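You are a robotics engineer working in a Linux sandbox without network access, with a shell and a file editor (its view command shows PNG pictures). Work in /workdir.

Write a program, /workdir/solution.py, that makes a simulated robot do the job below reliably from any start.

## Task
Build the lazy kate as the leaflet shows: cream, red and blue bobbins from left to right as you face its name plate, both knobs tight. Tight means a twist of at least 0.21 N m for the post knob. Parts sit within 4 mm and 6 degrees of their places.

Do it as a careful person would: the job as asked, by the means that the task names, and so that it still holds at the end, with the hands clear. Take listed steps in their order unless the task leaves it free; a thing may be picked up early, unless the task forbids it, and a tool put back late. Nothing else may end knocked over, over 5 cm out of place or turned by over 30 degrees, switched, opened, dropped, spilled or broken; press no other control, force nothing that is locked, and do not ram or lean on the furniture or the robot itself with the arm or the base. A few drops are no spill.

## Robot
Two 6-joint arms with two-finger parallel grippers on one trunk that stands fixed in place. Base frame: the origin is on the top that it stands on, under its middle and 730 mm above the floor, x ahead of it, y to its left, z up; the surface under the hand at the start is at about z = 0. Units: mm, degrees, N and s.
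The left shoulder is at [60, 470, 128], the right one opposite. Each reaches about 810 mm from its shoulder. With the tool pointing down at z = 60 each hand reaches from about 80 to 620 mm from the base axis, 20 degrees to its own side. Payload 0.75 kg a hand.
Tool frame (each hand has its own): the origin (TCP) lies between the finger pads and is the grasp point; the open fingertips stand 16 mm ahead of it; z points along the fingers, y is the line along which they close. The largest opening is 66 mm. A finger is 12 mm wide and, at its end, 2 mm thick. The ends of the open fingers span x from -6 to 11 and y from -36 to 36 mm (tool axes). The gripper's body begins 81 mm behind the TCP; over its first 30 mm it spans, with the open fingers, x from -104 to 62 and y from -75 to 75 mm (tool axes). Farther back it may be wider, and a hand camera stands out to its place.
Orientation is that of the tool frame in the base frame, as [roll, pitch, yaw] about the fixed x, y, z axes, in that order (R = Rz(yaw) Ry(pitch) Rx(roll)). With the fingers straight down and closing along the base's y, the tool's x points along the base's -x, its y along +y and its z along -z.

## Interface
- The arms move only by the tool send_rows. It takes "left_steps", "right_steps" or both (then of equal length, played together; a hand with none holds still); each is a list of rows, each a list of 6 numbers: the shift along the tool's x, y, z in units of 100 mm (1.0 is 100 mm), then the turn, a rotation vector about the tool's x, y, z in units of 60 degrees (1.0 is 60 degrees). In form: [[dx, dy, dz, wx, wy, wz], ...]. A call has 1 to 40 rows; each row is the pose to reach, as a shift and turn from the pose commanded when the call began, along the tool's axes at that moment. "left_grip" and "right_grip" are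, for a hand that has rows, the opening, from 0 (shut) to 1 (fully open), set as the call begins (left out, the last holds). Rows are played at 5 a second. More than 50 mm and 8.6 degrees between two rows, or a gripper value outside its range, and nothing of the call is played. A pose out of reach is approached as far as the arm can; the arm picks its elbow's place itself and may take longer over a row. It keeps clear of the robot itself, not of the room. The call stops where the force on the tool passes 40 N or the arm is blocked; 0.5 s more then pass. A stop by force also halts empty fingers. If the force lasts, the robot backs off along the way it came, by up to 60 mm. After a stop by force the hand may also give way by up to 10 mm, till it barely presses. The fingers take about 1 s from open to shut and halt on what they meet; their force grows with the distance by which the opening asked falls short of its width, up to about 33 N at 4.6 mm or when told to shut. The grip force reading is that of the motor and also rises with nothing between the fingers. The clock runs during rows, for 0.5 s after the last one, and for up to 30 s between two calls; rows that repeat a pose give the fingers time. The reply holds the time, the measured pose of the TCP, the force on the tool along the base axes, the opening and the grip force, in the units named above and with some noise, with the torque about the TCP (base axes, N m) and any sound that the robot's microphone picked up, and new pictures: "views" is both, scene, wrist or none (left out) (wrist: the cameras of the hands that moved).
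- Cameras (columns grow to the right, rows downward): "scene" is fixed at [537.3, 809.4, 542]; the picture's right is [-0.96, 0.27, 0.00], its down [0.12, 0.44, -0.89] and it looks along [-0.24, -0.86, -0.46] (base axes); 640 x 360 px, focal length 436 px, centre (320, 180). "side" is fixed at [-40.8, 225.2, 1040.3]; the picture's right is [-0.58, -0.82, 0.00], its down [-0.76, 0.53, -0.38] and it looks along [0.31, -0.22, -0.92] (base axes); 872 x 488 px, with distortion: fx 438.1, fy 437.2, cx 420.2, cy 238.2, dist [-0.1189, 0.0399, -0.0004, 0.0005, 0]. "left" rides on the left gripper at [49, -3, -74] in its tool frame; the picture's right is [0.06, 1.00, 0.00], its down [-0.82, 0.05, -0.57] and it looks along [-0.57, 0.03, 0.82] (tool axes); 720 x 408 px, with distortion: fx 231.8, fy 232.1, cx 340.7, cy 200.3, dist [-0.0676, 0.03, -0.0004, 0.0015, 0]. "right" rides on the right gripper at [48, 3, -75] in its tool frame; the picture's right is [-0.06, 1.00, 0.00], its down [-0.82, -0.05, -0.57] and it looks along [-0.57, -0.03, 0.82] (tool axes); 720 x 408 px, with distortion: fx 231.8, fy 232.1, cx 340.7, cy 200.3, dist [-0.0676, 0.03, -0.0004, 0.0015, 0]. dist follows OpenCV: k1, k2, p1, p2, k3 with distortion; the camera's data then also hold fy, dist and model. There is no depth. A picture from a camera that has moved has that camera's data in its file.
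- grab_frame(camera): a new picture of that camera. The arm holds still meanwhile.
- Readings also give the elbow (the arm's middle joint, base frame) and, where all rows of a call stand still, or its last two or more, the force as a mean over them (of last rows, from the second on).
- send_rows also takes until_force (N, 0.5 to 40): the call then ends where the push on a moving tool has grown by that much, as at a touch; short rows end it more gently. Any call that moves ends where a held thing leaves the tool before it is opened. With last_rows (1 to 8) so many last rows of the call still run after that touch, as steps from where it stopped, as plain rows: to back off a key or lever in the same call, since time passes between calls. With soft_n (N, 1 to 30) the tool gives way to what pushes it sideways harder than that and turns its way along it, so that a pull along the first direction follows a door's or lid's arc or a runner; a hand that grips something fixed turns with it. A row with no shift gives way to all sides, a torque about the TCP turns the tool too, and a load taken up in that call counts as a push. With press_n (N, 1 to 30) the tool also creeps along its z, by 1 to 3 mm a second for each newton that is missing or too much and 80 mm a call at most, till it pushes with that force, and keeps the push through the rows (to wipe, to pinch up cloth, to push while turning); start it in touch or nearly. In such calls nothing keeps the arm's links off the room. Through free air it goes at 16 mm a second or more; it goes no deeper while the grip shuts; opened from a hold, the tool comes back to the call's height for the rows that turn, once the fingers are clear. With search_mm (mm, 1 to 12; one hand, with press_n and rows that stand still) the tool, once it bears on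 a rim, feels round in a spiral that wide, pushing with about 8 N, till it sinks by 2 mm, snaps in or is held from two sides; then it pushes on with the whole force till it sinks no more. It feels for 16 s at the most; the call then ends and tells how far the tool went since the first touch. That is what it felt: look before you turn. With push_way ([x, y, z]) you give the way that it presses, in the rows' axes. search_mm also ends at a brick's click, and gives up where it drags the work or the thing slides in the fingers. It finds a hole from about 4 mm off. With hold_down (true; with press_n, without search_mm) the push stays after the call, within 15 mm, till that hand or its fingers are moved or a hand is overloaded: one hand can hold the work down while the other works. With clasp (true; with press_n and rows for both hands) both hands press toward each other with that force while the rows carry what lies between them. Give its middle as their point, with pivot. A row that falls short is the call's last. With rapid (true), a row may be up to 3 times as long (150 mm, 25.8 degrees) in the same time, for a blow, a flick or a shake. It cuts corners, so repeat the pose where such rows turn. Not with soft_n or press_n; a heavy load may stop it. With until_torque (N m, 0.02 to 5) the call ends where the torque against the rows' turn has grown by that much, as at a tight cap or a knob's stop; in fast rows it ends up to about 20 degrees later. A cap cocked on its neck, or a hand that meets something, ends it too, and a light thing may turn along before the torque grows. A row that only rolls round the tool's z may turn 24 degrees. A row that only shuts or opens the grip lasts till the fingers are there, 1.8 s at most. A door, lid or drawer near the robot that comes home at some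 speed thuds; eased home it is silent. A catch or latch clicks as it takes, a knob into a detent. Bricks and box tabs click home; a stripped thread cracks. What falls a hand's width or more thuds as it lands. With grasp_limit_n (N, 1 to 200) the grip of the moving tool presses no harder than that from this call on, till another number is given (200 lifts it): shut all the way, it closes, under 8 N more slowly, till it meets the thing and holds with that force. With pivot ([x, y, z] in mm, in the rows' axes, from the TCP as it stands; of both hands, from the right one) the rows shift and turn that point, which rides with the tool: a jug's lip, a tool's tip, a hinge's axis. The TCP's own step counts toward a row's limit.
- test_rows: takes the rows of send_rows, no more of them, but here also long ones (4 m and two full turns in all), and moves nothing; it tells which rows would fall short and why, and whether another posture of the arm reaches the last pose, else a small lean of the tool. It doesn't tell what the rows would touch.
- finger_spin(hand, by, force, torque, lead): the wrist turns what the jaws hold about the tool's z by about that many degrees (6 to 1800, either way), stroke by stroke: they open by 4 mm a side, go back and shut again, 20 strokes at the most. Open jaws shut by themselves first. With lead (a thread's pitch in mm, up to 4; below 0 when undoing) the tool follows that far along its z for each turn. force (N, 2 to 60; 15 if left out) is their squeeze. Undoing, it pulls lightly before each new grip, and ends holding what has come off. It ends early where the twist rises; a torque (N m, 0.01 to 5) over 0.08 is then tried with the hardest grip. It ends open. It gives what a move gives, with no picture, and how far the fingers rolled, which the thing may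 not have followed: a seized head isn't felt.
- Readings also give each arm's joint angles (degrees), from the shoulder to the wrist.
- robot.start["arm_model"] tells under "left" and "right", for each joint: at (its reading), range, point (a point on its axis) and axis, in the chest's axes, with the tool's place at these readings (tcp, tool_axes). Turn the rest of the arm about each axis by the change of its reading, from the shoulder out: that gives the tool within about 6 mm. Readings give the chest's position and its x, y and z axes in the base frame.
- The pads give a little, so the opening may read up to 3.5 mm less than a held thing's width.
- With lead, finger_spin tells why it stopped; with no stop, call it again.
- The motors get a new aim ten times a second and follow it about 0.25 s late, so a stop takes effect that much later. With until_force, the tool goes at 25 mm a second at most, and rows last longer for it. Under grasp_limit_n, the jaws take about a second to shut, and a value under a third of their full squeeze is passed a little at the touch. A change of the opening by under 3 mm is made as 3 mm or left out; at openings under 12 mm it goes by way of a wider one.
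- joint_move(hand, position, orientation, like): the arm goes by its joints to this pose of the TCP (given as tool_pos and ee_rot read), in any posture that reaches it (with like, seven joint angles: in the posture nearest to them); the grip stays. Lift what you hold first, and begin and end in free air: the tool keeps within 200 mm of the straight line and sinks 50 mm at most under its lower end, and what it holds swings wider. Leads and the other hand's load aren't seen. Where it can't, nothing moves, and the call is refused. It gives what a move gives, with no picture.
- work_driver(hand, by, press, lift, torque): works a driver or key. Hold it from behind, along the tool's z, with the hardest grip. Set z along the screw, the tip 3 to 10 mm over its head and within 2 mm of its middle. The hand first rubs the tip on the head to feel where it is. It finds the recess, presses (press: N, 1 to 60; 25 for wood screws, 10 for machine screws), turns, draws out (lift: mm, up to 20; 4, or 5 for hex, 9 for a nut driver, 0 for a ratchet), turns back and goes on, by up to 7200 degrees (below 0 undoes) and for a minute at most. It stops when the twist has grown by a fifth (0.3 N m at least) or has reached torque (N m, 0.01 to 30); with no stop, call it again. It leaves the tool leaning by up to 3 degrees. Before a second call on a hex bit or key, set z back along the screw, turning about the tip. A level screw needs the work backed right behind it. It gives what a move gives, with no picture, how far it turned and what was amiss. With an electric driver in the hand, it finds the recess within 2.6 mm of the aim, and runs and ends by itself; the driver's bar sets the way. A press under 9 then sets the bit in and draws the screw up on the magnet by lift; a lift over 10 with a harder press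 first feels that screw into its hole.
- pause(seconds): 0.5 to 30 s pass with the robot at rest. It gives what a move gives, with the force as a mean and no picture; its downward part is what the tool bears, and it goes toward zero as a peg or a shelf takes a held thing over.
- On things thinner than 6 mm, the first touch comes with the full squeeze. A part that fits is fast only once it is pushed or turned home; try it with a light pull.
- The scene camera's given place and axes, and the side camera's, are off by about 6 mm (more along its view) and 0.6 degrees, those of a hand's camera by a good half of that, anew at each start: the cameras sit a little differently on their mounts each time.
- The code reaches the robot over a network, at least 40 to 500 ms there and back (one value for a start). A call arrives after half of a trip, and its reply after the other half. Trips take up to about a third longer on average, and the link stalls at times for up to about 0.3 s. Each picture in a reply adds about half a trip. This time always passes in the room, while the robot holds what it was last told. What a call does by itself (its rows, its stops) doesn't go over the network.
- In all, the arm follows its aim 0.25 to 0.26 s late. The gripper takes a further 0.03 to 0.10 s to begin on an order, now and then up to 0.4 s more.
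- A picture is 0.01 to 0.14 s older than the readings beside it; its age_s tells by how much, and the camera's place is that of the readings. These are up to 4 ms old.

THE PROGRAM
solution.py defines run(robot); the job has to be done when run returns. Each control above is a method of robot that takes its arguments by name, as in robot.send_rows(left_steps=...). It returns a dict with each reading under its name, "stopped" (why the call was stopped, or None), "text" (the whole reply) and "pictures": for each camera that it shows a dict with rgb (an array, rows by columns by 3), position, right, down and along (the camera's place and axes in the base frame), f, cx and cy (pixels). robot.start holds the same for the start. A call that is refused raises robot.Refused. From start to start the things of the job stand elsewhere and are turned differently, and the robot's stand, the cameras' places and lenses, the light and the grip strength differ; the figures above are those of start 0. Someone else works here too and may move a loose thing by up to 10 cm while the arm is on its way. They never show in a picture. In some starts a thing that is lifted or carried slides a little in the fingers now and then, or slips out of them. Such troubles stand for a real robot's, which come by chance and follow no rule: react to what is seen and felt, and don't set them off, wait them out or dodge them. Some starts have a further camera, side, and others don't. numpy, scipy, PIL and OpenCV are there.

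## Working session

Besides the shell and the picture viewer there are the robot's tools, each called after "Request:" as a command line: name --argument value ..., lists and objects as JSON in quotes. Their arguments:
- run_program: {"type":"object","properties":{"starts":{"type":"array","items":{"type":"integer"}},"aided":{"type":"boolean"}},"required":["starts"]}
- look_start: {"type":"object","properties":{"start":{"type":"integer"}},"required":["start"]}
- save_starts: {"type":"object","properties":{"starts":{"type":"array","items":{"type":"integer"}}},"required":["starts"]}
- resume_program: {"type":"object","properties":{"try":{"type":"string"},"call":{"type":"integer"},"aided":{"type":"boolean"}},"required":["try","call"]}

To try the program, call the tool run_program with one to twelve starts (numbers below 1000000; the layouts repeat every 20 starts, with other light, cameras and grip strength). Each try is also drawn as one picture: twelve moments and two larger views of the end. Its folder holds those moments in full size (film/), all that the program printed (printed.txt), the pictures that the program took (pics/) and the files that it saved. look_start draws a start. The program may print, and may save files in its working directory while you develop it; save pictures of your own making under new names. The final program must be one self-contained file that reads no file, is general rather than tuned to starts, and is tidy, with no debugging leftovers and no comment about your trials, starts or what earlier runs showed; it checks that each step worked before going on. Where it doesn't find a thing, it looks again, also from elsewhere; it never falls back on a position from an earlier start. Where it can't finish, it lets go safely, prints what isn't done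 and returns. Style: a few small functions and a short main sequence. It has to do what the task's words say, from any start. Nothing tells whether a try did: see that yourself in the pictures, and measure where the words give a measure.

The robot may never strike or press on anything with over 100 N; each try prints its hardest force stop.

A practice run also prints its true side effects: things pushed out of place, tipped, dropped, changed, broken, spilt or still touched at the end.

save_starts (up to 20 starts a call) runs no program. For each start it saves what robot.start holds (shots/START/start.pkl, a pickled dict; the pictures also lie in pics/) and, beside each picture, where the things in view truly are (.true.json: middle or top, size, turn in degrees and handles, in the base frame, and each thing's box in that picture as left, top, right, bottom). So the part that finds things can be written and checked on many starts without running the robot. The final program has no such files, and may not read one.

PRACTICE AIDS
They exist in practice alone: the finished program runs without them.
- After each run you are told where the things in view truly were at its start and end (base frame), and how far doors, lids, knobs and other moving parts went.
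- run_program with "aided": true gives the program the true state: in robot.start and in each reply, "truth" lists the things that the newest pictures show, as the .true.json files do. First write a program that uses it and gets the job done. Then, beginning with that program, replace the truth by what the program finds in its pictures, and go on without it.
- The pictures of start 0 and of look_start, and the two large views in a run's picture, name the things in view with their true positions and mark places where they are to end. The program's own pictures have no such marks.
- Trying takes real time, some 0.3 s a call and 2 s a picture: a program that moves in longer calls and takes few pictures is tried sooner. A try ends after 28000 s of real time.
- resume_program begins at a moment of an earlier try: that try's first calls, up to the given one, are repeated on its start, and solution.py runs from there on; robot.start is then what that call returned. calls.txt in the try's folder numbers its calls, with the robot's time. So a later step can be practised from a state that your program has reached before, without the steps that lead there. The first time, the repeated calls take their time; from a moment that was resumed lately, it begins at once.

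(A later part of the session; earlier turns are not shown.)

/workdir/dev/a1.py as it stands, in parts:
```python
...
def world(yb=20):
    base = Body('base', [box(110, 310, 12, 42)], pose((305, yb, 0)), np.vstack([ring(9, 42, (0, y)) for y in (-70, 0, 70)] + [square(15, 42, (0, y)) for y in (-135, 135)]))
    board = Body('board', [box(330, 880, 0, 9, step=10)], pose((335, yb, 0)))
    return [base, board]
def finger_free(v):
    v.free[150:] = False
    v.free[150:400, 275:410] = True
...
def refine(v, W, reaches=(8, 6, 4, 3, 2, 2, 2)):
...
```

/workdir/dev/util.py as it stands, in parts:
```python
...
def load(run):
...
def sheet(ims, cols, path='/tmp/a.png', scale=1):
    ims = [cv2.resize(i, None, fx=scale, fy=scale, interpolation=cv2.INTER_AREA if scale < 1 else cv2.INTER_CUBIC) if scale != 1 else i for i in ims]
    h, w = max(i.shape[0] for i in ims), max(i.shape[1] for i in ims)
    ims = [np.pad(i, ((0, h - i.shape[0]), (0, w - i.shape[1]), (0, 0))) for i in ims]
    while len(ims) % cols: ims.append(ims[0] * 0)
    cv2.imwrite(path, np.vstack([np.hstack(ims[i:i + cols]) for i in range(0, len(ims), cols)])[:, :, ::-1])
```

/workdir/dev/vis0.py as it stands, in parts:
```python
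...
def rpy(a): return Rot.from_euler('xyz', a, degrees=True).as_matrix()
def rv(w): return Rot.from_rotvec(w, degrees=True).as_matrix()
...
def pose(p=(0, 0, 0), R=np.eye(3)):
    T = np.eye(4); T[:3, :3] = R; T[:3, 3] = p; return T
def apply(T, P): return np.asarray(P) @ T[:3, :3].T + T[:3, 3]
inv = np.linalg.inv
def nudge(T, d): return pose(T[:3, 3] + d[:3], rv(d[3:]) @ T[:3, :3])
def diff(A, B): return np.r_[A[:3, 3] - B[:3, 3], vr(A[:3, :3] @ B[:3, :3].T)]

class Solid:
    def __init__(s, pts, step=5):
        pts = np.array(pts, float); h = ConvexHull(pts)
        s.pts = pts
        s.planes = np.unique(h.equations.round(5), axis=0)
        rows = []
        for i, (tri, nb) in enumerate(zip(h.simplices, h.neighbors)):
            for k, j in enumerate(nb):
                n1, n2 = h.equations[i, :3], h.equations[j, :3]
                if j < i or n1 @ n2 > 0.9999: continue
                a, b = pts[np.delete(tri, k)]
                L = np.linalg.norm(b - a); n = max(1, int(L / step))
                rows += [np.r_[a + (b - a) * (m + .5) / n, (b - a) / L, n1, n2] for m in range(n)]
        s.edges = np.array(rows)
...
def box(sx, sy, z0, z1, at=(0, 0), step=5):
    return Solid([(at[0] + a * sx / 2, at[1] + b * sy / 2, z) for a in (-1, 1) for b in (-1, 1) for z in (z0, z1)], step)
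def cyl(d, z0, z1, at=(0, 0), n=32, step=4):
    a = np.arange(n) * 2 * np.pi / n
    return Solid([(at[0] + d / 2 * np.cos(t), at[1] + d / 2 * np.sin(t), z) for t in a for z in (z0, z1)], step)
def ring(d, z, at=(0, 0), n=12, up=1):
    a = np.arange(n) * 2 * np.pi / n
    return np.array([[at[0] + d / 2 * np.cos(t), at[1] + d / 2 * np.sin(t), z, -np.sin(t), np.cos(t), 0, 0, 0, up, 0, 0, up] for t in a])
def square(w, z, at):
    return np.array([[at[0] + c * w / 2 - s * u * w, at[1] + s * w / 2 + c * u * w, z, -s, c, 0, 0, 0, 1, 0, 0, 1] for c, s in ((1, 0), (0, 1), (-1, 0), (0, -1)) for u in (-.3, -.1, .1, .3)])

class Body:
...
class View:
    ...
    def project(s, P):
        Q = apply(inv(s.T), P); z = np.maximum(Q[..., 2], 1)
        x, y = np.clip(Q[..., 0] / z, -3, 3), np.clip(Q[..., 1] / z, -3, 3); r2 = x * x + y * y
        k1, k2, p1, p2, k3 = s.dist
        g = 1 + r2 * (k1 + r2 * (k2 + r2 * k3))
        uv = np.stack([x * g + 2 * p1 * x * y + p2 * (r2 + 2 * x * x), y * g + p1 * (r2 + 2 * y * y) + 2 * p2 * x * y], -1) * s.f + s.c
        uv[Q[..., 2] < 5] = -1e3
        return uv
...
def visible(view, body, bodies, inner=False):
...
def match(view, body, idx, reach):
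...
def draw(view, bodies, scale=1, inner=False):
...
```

View /tmp/a.png

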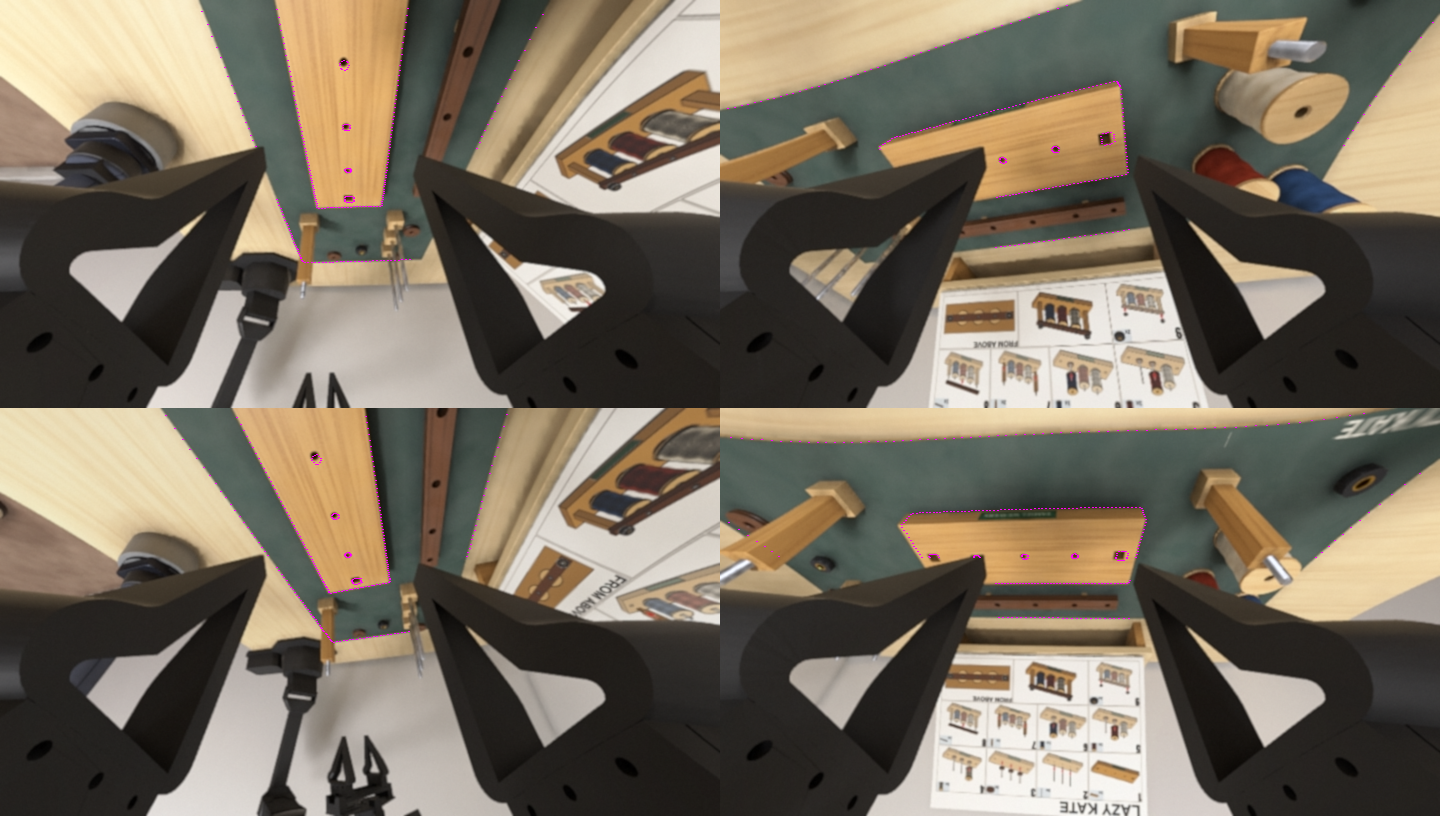

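```bash
cd /workdir/dev; sed -i 's/for y in (-135, 135)/for y in (-132, 132)/' a1.py; python3 a1.py 004_start2 >/dev/null; python3 a1.py 004_start10 >/dev/null; cat > a2.py <<'E'
from vis0 import *
import pickle, sys
from scipy.optimize import least_squares
SH = {'left': np.array([60, 470, 128.]), 'right': np.array([60, -470, 128.])}
def chain(side, q):
    T = pose(SH[side], rv([0, 0, q[0]])); F = [T]
    for p, w in (((0, 0, 0), (0, q[1], 0)), ((60, 0, 300), (0, q[2] - 90, 0)), ((300, 0, 0), (q[3], 0, 0)), ((0, 0, 0), (0, q[4], 0)), ((0, 0, 0), (q[5], 0, 0))):
        T = T @ pose(p, rv(w)); F.append(T)
    return F, T @ pose((199.7, 0, 0), np.array([[0, 0, 1.], [0, 1, 0], [-1, 0, 0]]))
def axes(side, q):
    F, T = chain(side, q)
    return [(f[:3, 3], f[:3, k]) for f, k in zip(F, (2, 1, 1, 0, 1, 0))], F, T
def qof(r, c): return np.array(r[c + '_joint angles'])[[0, 1, 3, 4, 5, 6]] * ([-1, 1, 1, -1, 1, -1] if c == 'left' else 1)
def grav(side, q):
    A, F, T = axes(side, q)
    coms = [(apply(F[1], (20, 0, 200)), .8, 1), (apply(F[2], (150, 0, 0)), .7, 2), (apply(T, (-15, 0, -125)), .9, 5)]
    return np.array([sum(np.cross(c - p, [0, 0, -9.81 * m]) @ a for c, m, k in coms if k >= j) for j, (p, a) in enumerate(A)]) / 1000
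if __name__ == '__main__':
  for run in sys.argv[1:]:
    out = pickle.load(open(f'/tmp/{run}.pkl', 'rb'))
    for side in ('left', 'right'):
        D = [o for o in out if o[1] == side]
        Q = [qof(o[5], side) for o in D]; G = [grav(side, q) for q in Q]; AX = [axes(side, q) for q in Q]
        def pred(x, k):
            dq = x[:6] + x[12:18] * G[k]; T = D[k][3]
            for j in range(5, -1, -1):
                p, a = AX[k][0][j]; R = rv(a * dq[j]); T = pose(p - R @ p, R) @ T
            return T @ pose(x[6:9], rv(x[9:12]))
        def res(x, pr):
            return np.concatenate([np.linalg.cholesky(inv(inv(D[k][4]) * .1 + np.diag([.2, .2, .2, .05, .05, .05]) ** 2)).T @ diff(pred(x, k), D[k][2]) for k in range(len(D))] + [x / pr])
        for name, g in (('offs', 1e-3), ('offs+grav', 3)):
            pr = np.r_[[5] * 6, [5] * 3, [.5] * 3, [g] * 6]
            s = least_squares(res, np.zeros(18), args=(pr,), loss='soft_l1')
            E = np.array([diff(pred(s.x, k), D[k][2]) for k in range(len(D))])
            print(run, side, name, round(s.cost), s.x, '\n   med|res|', np.median(abs(E), 0), 'max', abs(E).max(0))
        if side == 'left' and run == sys.argv[1]:
            for k in range(len(D)): print(D[k][0], E[k], G[k][1:])
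E
python3 a2.py 004_start2 004_start10
```

```text
004_start2 left offs 1137 [-0.07 -0.92  0.83 -2.15 -2.55  3.99 -2.14 -3.36 -1.93 -0.37  0.1   0.33 -0.    0.02  0.   -0.   -0.   -0.  ] 
   med|res| [0.9  0.49 0.86 0.06 0.13 0.03] max [10.61 18.75 24.83  4.61  1.31  2.53]
004_start2 left offs+grav 1039 [-0.18 -1.75 -1.04 -2.06 -2.43  3.91 -1.55 -2.83 -2.08 -0.35  0.07  0.25 -0.    0.15  0.51 -0.1  -0.89 -0.36] 
   med|res| [0.73 0.52 0.65 0.07 0.15 0.04] max [10.5  18.05 24.19  4.82  1.38  2.53]
3 [ 0.84 -0.06 -0.89 -0.18 -0.17  0.02] [4.74 3.94 0.06 0.26 0.  ]
4 [ 2.3   1.21 -2.66 -0.63 -0.23  0.07] [0.8  4.13 0.21 0.43 0.  ]
5 [1.16 0.63 0.56 0.02 0.09 0.04] [ 5.85  3.87  0.17  0.19 -0.  ]
6 [ 0.75  0.93  1.4   0.06  0.02 -0.07] [ 5.32  3.78 -0.13  0.1   0.  ]
7 [ 0.74 -1.35 -0.5   0.09  0.1  -0.02] [5.87 3.84 0.3  0.16 0.  ]
8 [ 3.91  1.48 -0.99  0.   -0.11  0.01] [ 5.26  3.73 -0.33  0.05  0.  ]
9 [ 0.71 -3.64 -1.77  0.19 -0.04 -0.25] [ 2.41  3.61  0.51 -0.07 -0.  ]
10 [ 0.3   0.28 -0.05 -0.09  0.21 -0.06] [2.64 3.91 0.42 0.19 0.  ]
11 [ 0.79 -0.39  1.63  0.23  0.16 -0.08] [ 6.3   3.74 -0.16  0.07  0.  ]
12 [ 1.73 -3.08  0.5   0.37  0.15 -0.03] [ 7.92  3.53 -0.26  0.04  0.  ]
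13 [  1.47  -2.68 -10.87  -0.97  -0.78  -0.98] [ 7.31  3.69 -0.1   0.1   0.  ]
14 [ 0.57  0.78 -0.32  0.03 -0.13 -0.06] [ 6.4   3.84 -0.01  0.19  0.  ]
15 [ 1.51 -0.42  0.35  0.08  0.3  -0.06] [ 3.82  3.8   0.39  0.11 -0.  ]
16 [  4.86  -6.78 -12.75  -4.82   0.08  -0.55] [ 4.63  3.86 -0.21  0.19  0.  ]
17 [ 0.89 -2.36  1.51  0.5   0.19  0.02] [ 7.12  3.7  -0.2   0.09  0.  ]
18 [ 1.28  0.38 -2.72 -0.42 -0.1   0.06] [1.85 4.05 0.31 0.34 0.  ]
19 [ 1.01  0.28 -0.17 -0.2  -0.13  0.02] [4.55 3.95 0.01 0.27 0.  ]
20 [ 0.44  2.12  0.23 -0.09 -0.04 -0.05] [ 5.95  3.91 -0.05  0.23  0.  ]
21 [ 0.77  1.72  1.94  0.04  0.05 -0.01] [5.67 3.86 0.05 0.18 0.  ]
22 [ 1.13 -0.53 -0.16  0.07  0.14 -0.02] [5.83 3.87 0.25 0.18 0.  ]
23 [-0.09 -0.52  1.48  0.43 -0.12 -0.04] [ 7.4   3.58 -0.02  0.07  0.  ]
24 [ 1.87  0.17 -3.41 -0.09 -0.24 -0.09] [0.14 3.91 0.47 0.18 0.  ]
25 [ 0.95  0.51  1.43 -0.05 -0.04  0.04] [ 4.54  3.87  0.16  0.19 -0.  ]
26 [  1.02 -18.05 -12.13  -0.3   -1.38  -0.27] [ 4.68  3.86 -0.06  0.19  0.  ]
27 [ 10.5   -5.02 -24.19  -3.09  -1.35  -2.53] [ 5.41  3.85 -0.16  0.18  0.  ]
28 [-2.9  -0.    1.55  0.03 -0.78 -0.09] [5.68 3.78 0.29 0.13 0.  ]
30 [0.19 0.37 0.65 0.04 0.16 0.01] [6.12 3.98 0.01 0.3  0.  ]
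36 [-0.19 -0.11  0.65  0.05  0.17 -0.  ] [6.18 3.97 0.02 0.3  0.  ]
42 [-0.08  0.05  0.37  0.05  0.16  0.02] [6.17 3.97 0.01 0.29 0.  ]
48 [0.12 0.51 0.77 0.04 0.18 0.03] [6.08 3.97 0.01 0.29 0.  ]
54 [-0.39 -0.36  0.36  0.05  0.06  0.06] [6.07 3.97 0.01 0.3  0.  ]
60 [-0.63 -0.97 -0.96 -0.03 -0.12  0.01] [6.08 3.97 0.01 0.3  0.  ]
66 [-0.43 -0.4   0.2   0.06  0.04  0.05] [6.1  3.98 0.01 0.3  0.  ]
68 [0.28 0.12 0.53 0.05 0.16 0.03] [6.2  3.97 0.01 0.29 0.  ]
70 [ 0.21  0.19  0.65  0.01  0.16 -0.01] [6.03 3.98 0.01 0.3  0.  ]
72 [-0.01  0.28  0.54  0.05  0.17  0.03] [ 6.19  3.97  0.02  0.29 -0.  ]
74 [-0.01  0.04  0.6   0.02  0.12  0.04] [6.05 3.98 0.01 0.3  0.  ]
76 [0.16 0.14 0.56 0.03 0.17 0.02] [6.06 3.97 0.01 0.3  0.  ]
78 [0.27 0.13 0.47 0.01 0.18 0.03] [6.1  3.98 0.01 0.3  0.  ]
79 [-0.56 -6.81  0.4   0.22  0.06  0.2 ] [6.1  3.98 0.01 0.3  0.  ]
80 [-0.63 -6.54  0.1   0.17  0.03  0.19] [6.1  3.98 0.01 0.3  0.  ]
81 [ 0.1  -6.14  0.04 -0.19  0.12 -0.  ] [6.1  3.98 0.01 0.3  0.  ]
82 [-0.79 -6.47  0.1   0.14 -0.01  0.17] [6.1  3.98 0.01 0.3  0.  ]
83 [0.31 0.34 0.76 0.03 0.18 0.01] [6.1  3.97 0.01 0.3  0.  ]
004_start2 right offs 415 [-0.64 -0.25  0.24  2.18 -0.1  -0.74 -1.4  -4.56 -3.1  -0.03 -0.28 -0.2  -0.    0.   -0.   -0.    0.   -0.  ] 
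   med|res| [0.3  0.34 0.29 0.04 0.05 0.02] max [ 3.96 27.89  9.78  0.16  0.86  0.15]
004_start2 right offs+grav 397 [-0.62 -0.4   0.76  2.17 -0.15 -0.77 -1.39 -4.81 -2.9   0.03 -0.31 -0.15  0.    0.02 -0.14 -0.29  0.29 -2.32] 
   med|res| [0.37 0.3  0.2  0.04 0.04 0.02] max [ 4.07 28.07  9.56  0.15  0.85  0.16]
004_start10 left offs 1046 [ 0.9   1.01 -1.15 -0.35  3.5   3.54  3.66  4.45  0.57 -0.   -0.65 -0.44 -0.   -0.   -0.    0.   -0.    0.  ] 
   med|res| [0.24 4.48 0.24 0.06 0.06 0.02] max [ 5.09 24.62 17.4   1.29  1.87  1.13]
004_start10 left offs+grav 1015 [ 0.96  1.35 -1.9  -0.45  3.66  3.61  3.29  4.7   0.69 -0.05 -0.58 -0.39 -0.   -0.06  0.2   0.41 -0.64 -0.11] 
   med|res| [0.26 4.84 0.24 0.04 0.07 0.02] max [ 5.61 24.34 18.44  1.17  1.79  1.11]
004_start10 right offs 1486 [ 1.64  0.   -0.06 -3.23 -1.54  6.55  3.17 -1.4  13.4   0.13 -0.06 -0.17  0.    0.    0.   -0.    0.   -0.  ] 
   med|res| [0.59 0.32 0.56 0.06 0.1  0.04] max [31.13 37.25 23.32  2.53  7.91  1.81]
004_start10 right offs+grav 1470 [ 1.7  -0.45 -1.62 -3.29 -1.5   6.57  3.11 -1.86 14.36  0.26 -0.09 -0.14 -0.    0.04  0.42 -0.18 -0.26 -0.76] 
   med|res| [0.51 0.37 0.42 0.08 0.1  0.04] max [30.73 38.49 23.17  2.44  7.56  1.8 ]
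```

```bash
cd /workdir/dev; cat > a3.py <<'E'
from a2 import *; from a1 import *
def predict(side, r, Tread, x):
    q = qof(r, side); A = axes(side, q)[0]; dq = x[:6] + x[12:18] * grav(side, q); T = Tread
    for j in range(5, -1, -1):
        p, a = A[j]; R = rv(a * dq[j]); T = pose(p - R @ p, R) @ T
    return T @ pose(x[6:9], rv(x[9:12]))
def fit(side, D, g=1e-3, x0=np.zeros(18)):
    pr = np.r_[[5] * 6, [5] * 3, [.5] * 3, [g] * 6]
    Ls = [np.linalg.cholesky(inv(inv(d[4]) * .1 + np.diag([.2, .2, .2, .05, .05, .05]) ** 2)).T for d in D]
    f = lambda x: np.concatenate([l @ diff(predict(side, d[5], d[3], x), d[2]) for l, d in zip(Ls, D)] + [x / pr])
    return least_squares(f, x0, loss='cauchy', max_nfev=15)
if __name__ == '__main__':
  for run in sys.argv[1:]:
    out = pickle.load(open(f'/tmp/{run}.pkl', 'rb')); W = world(); keep = {}
    for side in ('left', 'right'):
        D = [list(o) for o in out if o[1] == side and o[5][side + '_opening'] > 60]
        D = D[:27] + D[27::3]
        x = np.zeros(18)
        for it in range(3):
            x = fit(side, D, x0=x).x
            V = []
            for d in D:
                p = d[5]['pictures'][side]; v = View(p, rgb(p)); finger_free(v)
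                v.T = predict(side, d[5], d[3], x); v.read = v.T.copy()
                q = refine(v, W, (3, 2, 2, 2)); d[2], d[4] = v.T, v.H; V.append(v)
        for g in (1e-3, 3):
            s = fit(side, D, g, x); E = np.array([diff(predict(side, d[5], d[3], s.x), d[2]) for d in D])
            print(run, side, round(s.cost), s.x, '\n   med|res|', np.median(abs(E), 0), 'max', abs(E).max(0))
        keep[side] = (s.x, V, D)
        if side == 'left':
            for d, e in zip(D, E):
                if abs(e[3:]).max() > .3: print(d[0], e, grav(side, qof(d[5], side))[3:], qof(d[5], side))
    pickle.dump(keep, open(f'/tmp/{run}_v.pkl', 'wb'))
E
time python3 a3.py 004_start2 004_start10
```

```text
004_start2 left 163 [-0.16 -0.91  0.9  -2.02 -2.59  4.02 -2.65 -3.84 -1.15 -0.37  0.13  0.18 -0.    0.    0.   -0.    0.   -0.  ] 
   med|res| [0.64 0.83 1.01 0.06 0.09 0.03] max [3.65 9.85 5.88 0.48 0.86 0.09]
004_start2 left 145 [-0.19 -1.67 -0.06 -2.02 -2.62  3.99 -2.47 -3.83 -1.42 -0.25  0.08  0.13 -0.    0.13  0.25 -0.39 -0.02 -0.27] 
   med|res| [0.57 0.78 0.67 0.08 0.11 0.02] max [ 3.74 10.21  3.81  0.48  0.83  0.08]
4 [ 1.09 -2.7  -3.01 -0.39 -0.07  0.06] [0.21 0.43 0.  ] [-42.2 -41.4 131.9 -17.2  57.1  30.4]
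8 [ 2.72  0.92  1.23 -0.48  0.03 -0.08] [-0.33  0.05  0.  ] [-82.1   4.   85.3  18.4  88.  -81.3]
9 [  0.01 -10.21  -0.46   0.44   0.02   0.03] [ 0.51 -0.07 -0.  ] [  5.  -20.8 116.4 -38.4  89.3  97.9]
23 [-1.1  -0.77  0.98  0.3  -0.14 -0.  ] [-0.02  0.07  0.  ] [-60.8  26.9  45.8  -1.6 112.4 -19.5]
28 [-3.74  0.14  0.88 -0.   -0.83 -0.07] [0.29 0.13 0.  ] [-40.2   7.4  76.3 -15.5  89.5  66.8]
004_start2 right 75 [-0.66 -0.35  0.29  2.17 -0.14 -0.75 -1.34 -4.51 -3.6  -0.06 -0.26 -0.18 -0.    0.02  0.   -0.    0.   -0.  ] 
   med|res| [0.34 0.29 0.3  0.05 0.04 0.03] max [3.14 2.12 1.06 0.14 0.47 0.14]
004_start2 right 70 [-0.65 -0.35  0.79  2.17 -0.18 -0.75 -1.38 -4.65 -3.52 -0.06 -0.26 -0.18  0.    0.02 -0.14 -0.04  0.36 -4.57] 
   med|res| [0.33 0.27 0.23 0.04 0.04 0.02] max [2.95 2.23 1.07 0.1  0.51 0.13]
004_start10 left 136 [ 1.08  0.97 -1.38 -0.42  3.72  3.49  2.96  3.07  1.3   0.08 -0.74 -0.23 -0.   -0.   -0.    0.   -0.   -0.  ] 
   med|res| [0.59 0.67 0.56 0.05 0.1  0.03] max [2.85 6.33 5.67 0.57 0.64 0.46]
004_start10 left 125 [ 1.12  1.38 -1.65 -0.48  3.8   3.55  2.79  3.8   1.24 -0.07 -0.67 -0.2  -0.   -0.07  0.1   0.44 -0.23 -0.08] 
   med|res| [0.45 0.83 0.29 0.06 0.07 0.03] max [2.97 6.72 6.09 0.61 0.62 0.44]
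4 [-0.6  -0.24  2.89  0.49  0.05  0.13] [0.21 0.43 0.  ] [-42.3 -41.5 132.1 -17.1  56.8  30.3]
8 [-2.09 -1.64 -0.24  0.31 -0.03  0.37] [-0.33  0.05  0.  ] [-81.8   3.9  85.1  18.1  88.1 -81. ]
9 [-1.75  6.72  1.08 -0.61 -0.03 -0.01] [ 0.51 -0.07  0.  ] [  5.  -21.  116.8 -38.7  88.8  98.1]
23 [-0.82  1.8  -0.33 -0.32 -0.01  0.06] [-0.03  0.07  0.  ] [-61.   26.4  46.2  -1.6 112.  -19.7]
26 [-2.6  -3.8  -6.09  0.43 -0.62  0.44] [-0.06  0.19  0.  ] [-59.1  -2.8  92.5   1.7  85.  -17.1]
28 [-2.97  0.2   0.36 -0.06 -0.34 -0.03] [0.29 0.13 0.  ] [-40.4   7.5  76.1 -15.4  89.4  66.6]
004_start10 right 116 [ 1.75  0.04 -0.36 -3.3  -1.36  6.55  3.47 -2.66 14.19  0.23 -0.17 -0.15 -0.    0.   -0.    0.   -0.    0.  ] 
   med|res| [0.79 0.41 0.43 0.05 0.1  0.04] max [3.   9.98 1.12 0.64 0.63 0.19]
004_start10 right 112 [ 1.76 -0.09 -0.54 -3.31 -1.33  6.55  3.55 -2.74 14.66  0.17 -0.18 -0.16  0.    0.01  0.05  0.47  0.18  0.64] 
   med|res| [0.72 0.36 0.43 0.06 0.1  0.03] max [ 2.67 10.09  1.22  0.43  0.67  0.19]
real	1m13.042s
user	1m11.410s
sys	0m1.358s
```

```bash
cd /workdir/dev; cat > a4.py <<'E'
from a3 import *
MOUNT = {'left': pose((49, -3, -74), Rot.from_matrix(np.c_[[0.06, 1, 0], [-0.82, 0.05, -0.57], [-0.57, 0.03, 0.82]]).as_matrix())}
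Ms = {'left': [], 'right': []}
for run in ('004_start2', '004_start10'):
    L = load(run)
    for n, kw, r in L:
        for c, p in (r.get('pictures') or {}).items():
            if c in Ms:
                v = View(p, np.zeros((4, 4, 3), np.uint8)); M = inv(pose(r[c + '_tool_pos'], rpy(r[c + '_ee_rot']))) @ v.read; Ms[c].append(M)
for c in Ms:
    M = np.array(Ms[c]); R = Rot.from_matrix(M[:, :3, :3]).mean(); MOUNT[c] = pose(M[:, :3, 3].mean(0), R.as_matrix())
    print(c, M[:, :3, 3].mean(0), M[:, :3, 3].std(0), R.as_rotvec(degrees=True).round(3))
pickle.dump(MOUNT, open('/tmp/mount.pkl', 'wb'))
ims = []; F = []
for run in ('004_start2', '004_start10'):
    L = load(run); keep = pickle.load(open(f'/tmp/{run}_v.pkl', 'rb'))
    for side in ('left', 'right'):
        x, V, D = keep[side]
        mx = np.percentile([v.rgb for v in V], 80, axis=0).astype(np.uint8)
        for n, kw, r in L:
            if side + '_grip' in kw:
                p = r['pictures'][side]; v = View(p, rgb(p) if kw[side + '_grip'] < 1 else mx); v.T = MOUNT[side] @ pose(x[6:9], rv(x[9:12])); F.append((v, r[side + '_opening'], run, side))
                if kw[side + '_grip'] in (1, .12) and len(ims) < 4:
                    im = cv2.resize(v.rgb, None, fx=4, fy=4, interpolation=cv2.INTER_CUBIC); o = r[side + '_opening'] / 2
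                    for s in (-1, 1):
                        for P, col in (((6, s * o, 16), (255, 0, 0)), ((-6, s * o, 16), (0, 255, 0)), ((6, s * (o + 2), 16), (255, 255, 0)), ((11, s * o, 0), (0, 255, 255)), ((-6, s * o, 0), (0, 0, 255)), ((-6, s * o, -30), (255, 0, 255))):
                            u = (v.project(np.array([P], float))[0] + .5) * 4; cv2.circle(im, tuple(u.astype(int).tolist()), 2, col, -1)
                    ims.append(im[520:900, 900:1850])
pickle.dump(F, open('/tmp/fing.pkl', 'wb'))
sheet(ims, 2, scale=.8)
E
python3 a4.py
```

```text
left [ 47.89  -2.46 -75.27] [0.3  0.2  0.21] [-28.08 -26.45  83.61]
right [ 48.32   2.31 -75.19] [0.35 0.39 0.24] [-26.86 -28.51  90.2 ]
```

View /tmp/a.png

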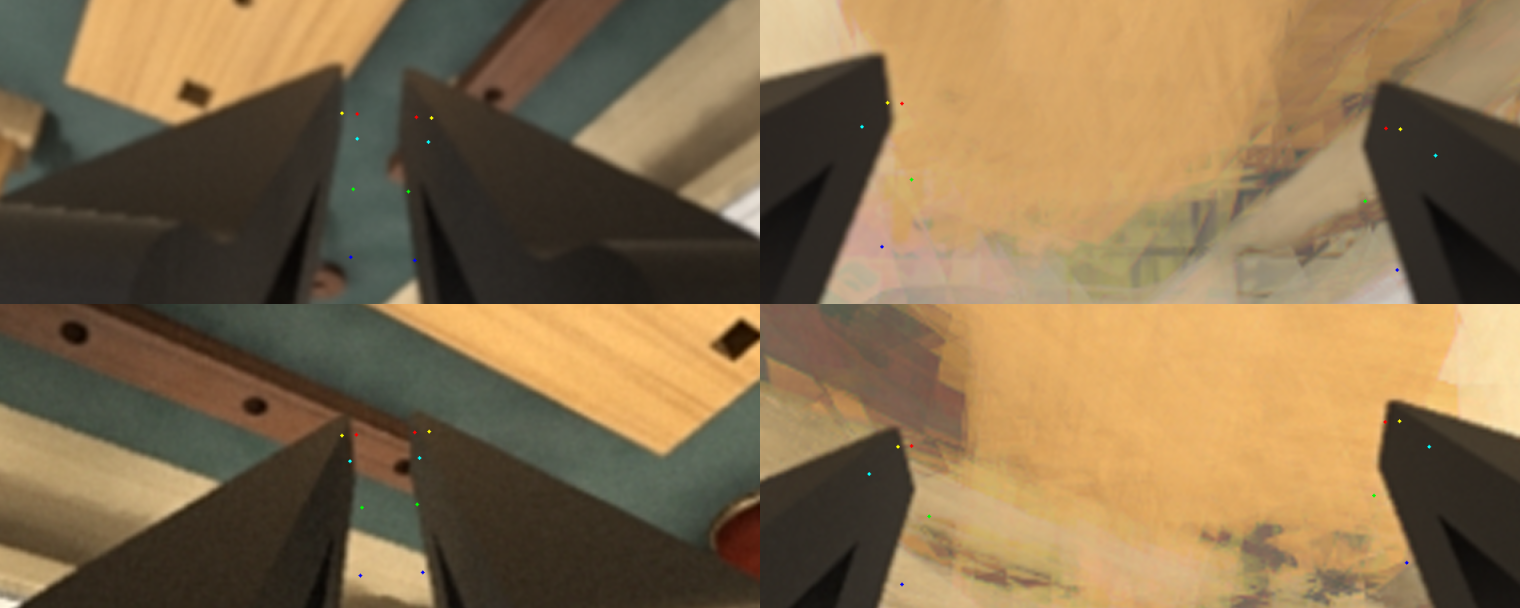

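```bash
cd /workdir/dev; sed -i 's|n = max(1, int(L / step))|n = max(1, int(L / step + 0.137))|' vis0.py; cat > ba.py <<'E'
from a3 import *
import scipy.sparse as sp, json, glob
from scipy.spatial import cKDTree
G0 = dict(bz0=12, bz1=42, bw=110, bl=310, hd=9, hp=70, sw=15, sp=132, rw=24, rz=37, pw=32, pz=33, ptop=142, sd=8, stop=170, pside=22, rd=8, rtop=163,
          fd=55, ft=4, yd=48, bh=10, railh=10, railh2=10, wd=35, wh=10, kd=28, kz=9, kw=330, kl=880, pu=0, pv=0, ru=0, rv=0, rp=60,
          x1=10, x0=-2, ft2=2, y0=0, X1=25, X0=-12, Y=20, Y0=0)
def finger(g, s):
    return Solid([(x, s * y, 16) for x in (g['x0'], g['x1']) for y in (g['y0'], g['y0'] + g['ft2'])] + [(x, s * y, -30) for x in (g['X0'], g['X1']) for y in (g['Y0'], g['Y'])], step=1.5)
def shapes(g):
    return {
     'base': ([box(g['bw'], g['bl'], g['bz0'], g['bz1'])], np.vstack([ring(g['hd'], g['bz1'], (0, y * g['hp'])) for y in (-1, 0, 1)] + [square(g['sw'], g['bz1'], (0, y * g['sp'])) for y in (-1, 1)])),
     'board': ([box(g['kw'], g['kl'], g['kz'] - .5, g['kz'], step=10)] + [box(g['rw'], g['rw'], 9, g['rz'], (60 + g['ru'], -285 + g['rv'] + k * g['rp']), 4) for k in (-1, 0, 1)] + [box(g['pw'], g['pw'], 9, g['pz'], (-110 + g['pu'], k * (230 + g['pv'])), 4) for k in (-1, 1)], None),
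     'post': ([box(g['pside'], g['pside'], 30, g['ptop']), cyl(g['sd'], g['ptop'], g['stop'], n=16, step=3)], None),
     'rod': ([cyl(g['rd'], 9, g['rtop'], n=16)], None),
     'bobbin': ([cyl(g['fd'], 0, g['ft']), cyl(g['fd'], 92 - g['ft'], 92), cyl(g['yd'], g['ft'], 92 - g['ft'])], ring(g['bh'], 92)),
     'rail': ([box(26, 300, -7, 7)], np.vstack([ring(g['railh'], 7, (0, y * g['hp'])) for y in (-1, 0, 1)] + [ring(g['railh2'], 7, (0, y * g['sp'])) for y in (-1, 1)])),
     'whorl': ([cyl(g['wd'], -5, 5)], ring(g['wh'], 5)), 'knob': ([cyl(g['kd'], -9, 9)], None),
     'f-1': ([finger(g, -1)], None), 'f1': ([finger(g, 1)], None)}
def truth(s):
    T = {}
    for f in glob.glob(f'/workdir/shots/{s % 20}/pics/*.true.json'):
        for t in json.load(open(f))['things']: T[(t['name'], tuple(t['centre']))] = t
    return list(T.values())
def scene(s):
    out = []
    for t in truth(s):
        c = np.array(t['centre']); n = t['name'].split()[-1]
        if n == 'leaflet' or t['tilt']: continue
        z = {'base': 0, 'board': 0, 'post': 0, 'rod': 0, 'bobbin': c[2] - 46}.get(n, c[2])
        out.append([n, pose((c[0], c[1], z), rv([0, 0, t['yaw'] + 90 if n == 'rail' else 0]))])
    return out
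def grads(g, keys):
    S = shapes(g); E = {k: Body(k, v[0], None, v[1]).edges for k, v in S.items()}; D = {k: np.zeros((len(e), 3, len(keys))) for k, e in E.items()}
    ft = lambda e: np.c_[e[:, :3], np.abs(e[:, 3:6]), e[:, 6:9] + e[:, 9:]]
    for j, key in enumerate(keys):
        for k, v in shapes({**g, key: g[key] + .01}).items():
            e = Body(k, v[0], None, v[1]).edges; d, i = cKDTree(ft(e)).query(ft(E[k]))
            D[k][:, :, j] = np.where(d[:, None] < .1, (e[i, :3] - E[k][:, :3]) / .01, 0)
    return S, D
def tool_of(o):
    r, side = o['r'], o['side']
    return predict(side, r, o['read'] @ inv(o['M']), np.r_[o['arm'][:6], np.zeros(6), o['arm'][12:]])
def run_ba(obs, scenes, g, keys, reaches, slack=(1e-3, 1e-3), gprior=1e-3):
    arms = {}; [arms.setdefault(id(o['arm']), o['arm']) for o in obs]; aidx = {k: i * 18 for i, k in enumerate(arms)}
    n0 = 18 * len(arms); bidx = {}; sig = list(np.tile(np.r_[[5] * 6, [6] * 3, [.5] * 3, [gprior] * 6], len(arms))); 
    for sc in scenes:
        for b in sc:
            bidx[id(b)] = len(sig); 
            if len(b) == 2: b.append(b[1].copy())
            sig += {'board': [1e-3] * 6, 'base': [.3, .3, 1e-3, 1e-3, 1e-3, .1], 'rail': [.5, .5, .3, 1e-3, 1e-3, .5], 'rod': [.5, .5, 1e-3, .3, .3, 1e-3], 'post': [.5, .5, 1e-3, .3, .3, .5]}.get(b[0], [.5, .5, 1e-3, 1e-3, 1e-3, 1e-3])
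    g0 = len(sig); sig += [5] * len(keys); v0 = len(sig); sig += ([slack[0]] * 3 + [slack[1]] * 3) * len(obs); sig = np.array(sig)
    for reach in reaches:
        S, D = grads(g, keys); rows = []; offs = []; ws = []; tags = []
        for k, o in enumerate(obs):
            v = o['v']; side = o['side']; x = o['arm']; Tt = nudge(tool_of(o), o['slack']); v.T = Tt @ o['M'] @ pose(x[6:9], rv(x[9:12]))
            q = qof(o['r'], side); AX = axes(side, q)[0]; gv = grav(side, q); a0 = aidx[id(x)]
            B = [Body(b[0], S[b[0]][0], b[1], S[b[0]][1]) for b in o['scene']]
            F = [Body(f'f{s}', S[f'f{s}'][0], Tt @ pose((0, s * o['r'][side + '_opening'] / 2, 0))) for s in (-1, 1)]; o['B'] = B + F
            for b, rec in zip(B + F, list(o['scene']) + [None, None]):
                v.free[:] = True
                if rec is not None:
                    v.free[185:] = False
                    if o['r'][side + '_opening'] > 60: v.free[185:400, 275:410] = True
                else: v.free[215:] = False
                idx = visible(v, b, B + F if rec is not None else F, inner=b.name in ('post', 'rail', 'bobbin', 'board'))
                if rec is None: idx = idx[b.edges[idx, 2] > -12]
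                else: idx = idx[np.linalg.norm(apply(b.T, b.edges[idx, :3]) - v.T[:3, 3], axis=1) < (600 if b.name in ('base', 'board') else 330)]
                if not len(idx): continue
                m = match(v, b, idx, reach); P, J = m['P'], m['J']
                if not len(P): continue
                A = np.zeros((len(P), len(sig)), np.float32); d2r = np.pi / 180
                Rm = (Tt @ o['M'])[:3, :3]
                A[:, a0 + 6:a0 + 9] = -J @ Rm; A[:, a0 + 9:a0 + 12] = -np.cross(P - v.T[:3, 3], J) @ Rm * d2r
                if rec is not None:
                    for j, (p, a) in enumerate(AX): A[:, a0 + j] = -np.cross(P - p, J) @ a * d2r; A[:, a0 + 12 + j] = A[:, a0 + j] * gv[j]
                    i = bidx[id(rec)]; A[:, i:i + 6] = np.c_[J, np.cross(P - b.T[:3, 3], J) * d2r]
                    A[:, v0 + 6 * k:v0 + 6 * k + 6] = -np.c_[J, np.cross(P - Tt[:3, 3], J) * d2r]
                A[:, g0:v0] = np.einsum('ni,nik->nk', J @ b.T[:3, :3], D[b.name][m['idx']])
                rows.append(sp.csr_matrix(A)); offs.append(m['off']); ws.append(np.minimum(m['g'] / 60, 1)); tags += [(k, b.name)] * len(P)
        A = sp.vstack(rows).astype(float); off = np.concatenate(offs); w0 = np.concatenate(ws)
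        cur = np.concatenate(list(arms.values()) + [diff(b[1], b[2]) for sc in scenes for b in sc] + [[g[k] - G0[k] for k in keys]] + [o['slack'] for o in obs]); dx = np.zeros(len(sig))
        for it in range(4):
            w = w0 / (1 + ((off - A @ dx) / (0.3 * reach)) ** 2) ** 2 * 4
            H = (A.T @ sp.diags(w) @ A).toarray() + np.diag(1 / sig ** 2); dx = np.linalg.solve(H, A.T @ (w * off) - cur / sig ** 2)
        for k, x in arms.items(): x += dx[aidx[k]:aidx[k] + 18]
        for sc in scenes:
            for b in sc: b[1] = nudge(b[1], dx[bidx[id(b)]:bidx[id(b)] + 6])
        for j, k in enumerate(keys): g[k] += dx[g0 + j]
        for k, o in enumerate(obs): o['slack'] = o['slack'] + dx[v0 + 6 * k:v0 + 6 * k + 6]
    res = abs(off - A @ dx); names = np.array([t[1] for t in tags]); sd = np.sqrt(np.diag(inv(H)))
    print('res', {n: round(float(np.median(res[names == n])), 3) for n in sorted(set(names))})
    print(' '.join(f'{k}={g[k]:.2f}({sd[g0 + j]:.2f})' for j, k in enumerate(keys)))
    for x in arms.values(): print(x)
def mount(L, side):
    M = np.array([inv(pose(r[side + '_tool_pos'], rpy(r[side + '_ee_rot']))) @ View(r['pictures'][side], np.zeros((4, 4, 3), np.uint8)).read for n, kw, r in L if side in (r.get('pictures') or {})])
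    return pose(M[:, :3, 3].mean(0), Rot.from_matrix(M[:, :3, :3]).mean().as_matrix())
if __name__ == '__main__':
    obs = []; scenes = []
    for run, s in (('004_start2', 2), ('004_start10', 10)):
        L = load(run); keep = pickle.load(open(f'/tmp/{run}_v.pkl', 'rb')); sc = scene(s); scenes.append(sc)
        for side in ('left', 'right'):
            x = keep[side][0].copy(); x[12:] = 0; x[:6] = x[:6]; M = mount(L, side); print(M[:3, 3])
            x = fit(side, keep[side][2], 1e-3, x).x
            R = [r for n, kw, r in L[1:] if side in (r.get('pictures') or {})]
            for r in R[:26] + R[-5:-1]:
                p = r['pictures'][side]; v = View(p, rgb(p)); obs.append(dict(v=v, r=r, side=side, arm=x, M=M, read=v.read, scene=sc, slack=np.zeros(6)))
    g = dict(G0); keys = list(G0)
    run_ba(obs[::2], scenes, g, keys, (8, 6, 6, 4, 4, 3, 3), slack=(.5, .1))
    run_ba(obs, scenes, g, keys, (3, 2, 2), slack=(.5, .1))
    pickle.dump((g, [o['arm'] for o in obs[::30]]), open('/tmp/g.pkl', 'wb'))
    S = np.array([o['slack'] for o in obs]); print(S.std(0), abs(S).max(0))
    ims = []
    for k in (3, 38):
        o = obs[k]; o['v'].free[:] = True; ims.append(draw(o['v'], o['B'], 2, True)[:560])
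    sheet(ims, 1)
E
time python3 ba.py
```

```text
[ 48.03  -2.44 -75.39]
[ 48.22   2.09 -75.22]
[ 47.76  -2.49 -75.14]
[ 48.42   2.53 -75.16]
res {np.str_('base'): 0.107, np.str_('board'): 0.152, np.str_('bobbin'): 0.287, np.str_('f-1'): 0.106, np.str_('f1'): 0.101, np.str_('knob'): 0.162, np.str_('post'): 0.307, np.str_('rail'): 0.126, np.str_('rod'): 0.224, np.str_('whorl'): 0.189}
bz0=16.81(0.08) bz1=41.95(0.05) bw=110.14(0.03) bl=310.37(0.08) hd=7.42(0.03) hp=72.07(0.03) sw=14.16(0.03) sp=132.09(0.04) rw=28.07(0.03) rz=36.43(0.06) pw=34.08(0.03) pz=32.53(0.06) ptop=143.14(0.07) sd=8.01(0.03) stop=169.21(0.08) pside=21.54(0.02) rd=7.99(0.02) rtop=160.31(0.10) fd=56.19(0.05) ft=0.16(0.05) yd=56.02(0.06) bh=8.81(0.09) railh=9.34(0.06) railh2=8.65(0.06) wd=35.45(0.18) wh=8.87(0.20) kd=24.76(1.06) kz=8.00(0.09) kw=330.19(0.12) kl=882.15(0.34) pu=-0.24(0.05) pv=0.36(0.07) ru=0.12(0.06) rv=-0.43(0.08) rp=60.16(0.04) x1=9.01(0.11) x0=-0.87(0.12) ft2=1.63(0.08) y0=-0.11(0.03) X1=18.06(0.13) X0=-17.15(0.33) Y=4.20(0.15) Y0=22.04(0.26)
[-0.15 -1.09  1.27 -2.28 -2.76  4.03 -0.59  0.24 -0.18 -0.03  0.09  0.11  0.    0.    0.    0.    0.   -0.  ]
[-0.85 -0.38  0.23  2.31  0.01 -0.95 -0.5  -4.71 -1.68  0.13 -0.29 -0.13  0.    0.   -0.    0.    0.    0.  ]
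[ 1.26  1.18 -1.79 -0.4   3.92  3.88  0.6   2.3   1.69  0.24 -0.5  -0.41  0.   -0.   -0.   -0.   -0.    0.  ]
[ 1.75 -0.05 -0.26 -3.21 -1.37  6.64  2.87 -1.86 15.03  0.35 -0.11 -0.2   0.    0.   -0.    0.   -0.   -0.  ]
res {np.str_('base'): 0.103, np.str_('board'): 0.151, np.str_('bobbin'): 0.319, np.str_('f-1'): 0.106, np.str_('f1'): 0.107, np.str_('knob'): 0.164, np.str_('post'): 0.302, np.str_('rail'): 0.126, np.str_('rod'): 0.215, np.str_('whorl'): 0.198}
bz0=16.83(0.06) bz1=41.92(0.04) bw=110.16(0.03) bl=310.31(0.07) hd=7.44(0.02) hp=72.04(0.02) sw=14.20(0.03) sp=132.04(0.03) rw=28.00(0.02) rz=36.49(0.04) pw=34.15(0.02) pz=32.39(0.05) ptop=142.96(0.05) sd=8.04(0.02) stop=169.02(0.06) pside=21.59(0.02) rd=7.96(0.02) rtop=160.14(0.09) fd=56.08(0.04) ft=0.16(0.04) yd=55.99(0.04) bh=8.70(0.08) railh=9.35(0.04) railh2=8.65(0.05) wd=35.50(0.18) wh=8.82(0.20) kd=24.95(1.07) kz=8.07(0.06) kw=330.00(0.09) kl=881.54(0.25) pu=-0.18(0.04) pv=0.36(0.05) ru=0.12(0.04) rv=-0.34(0.06) rp=60.10(0.03) x1=9.02(0.08) x0=-0.88(0.09) ft2=1.64(0.06) y0=-0.12(0.02) X1=18.09(0.10) X0=-17.06(0.27) Y=4.18(0.13) Y0=22.00(0.21)
[-0.19 -0.99  1.08 -2.28 -2.64  4.04 -0.73  0.15 -0.15 -0.07  0.16  0.12  0.    0.   -0.    0.    0.   -0.  ]
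[-0.84 -0.4   0.28  2.29 -0.02 -0.95 -0.51 -4.74 -1.67  0.12 -0.28 -0.13  0.    0.   -0.    0.    0.    0.  ]
[ 1.29  1.1  -1.64 -0.41  3.84  3.93  0.65  2.23  1.75  0.22 -0.52 -0.42  0.   -0.    0.   -0.   -0.   -0.  ]
[ 1.77 -0.04 -0.26 -3.24 -1.39  6.67  2.87 -1.88 15.05  0.36 -0.11 -0.19  0.    0.   -0.    0.   -0.   -0.  ]
[0.81 1.09 1.01 0.09 0.11 0.05] [2.84 5.   3.25 0.42 0.44 0.19]
real	1m7.942s
user	1m6.454s
sys	0m1.199s
```

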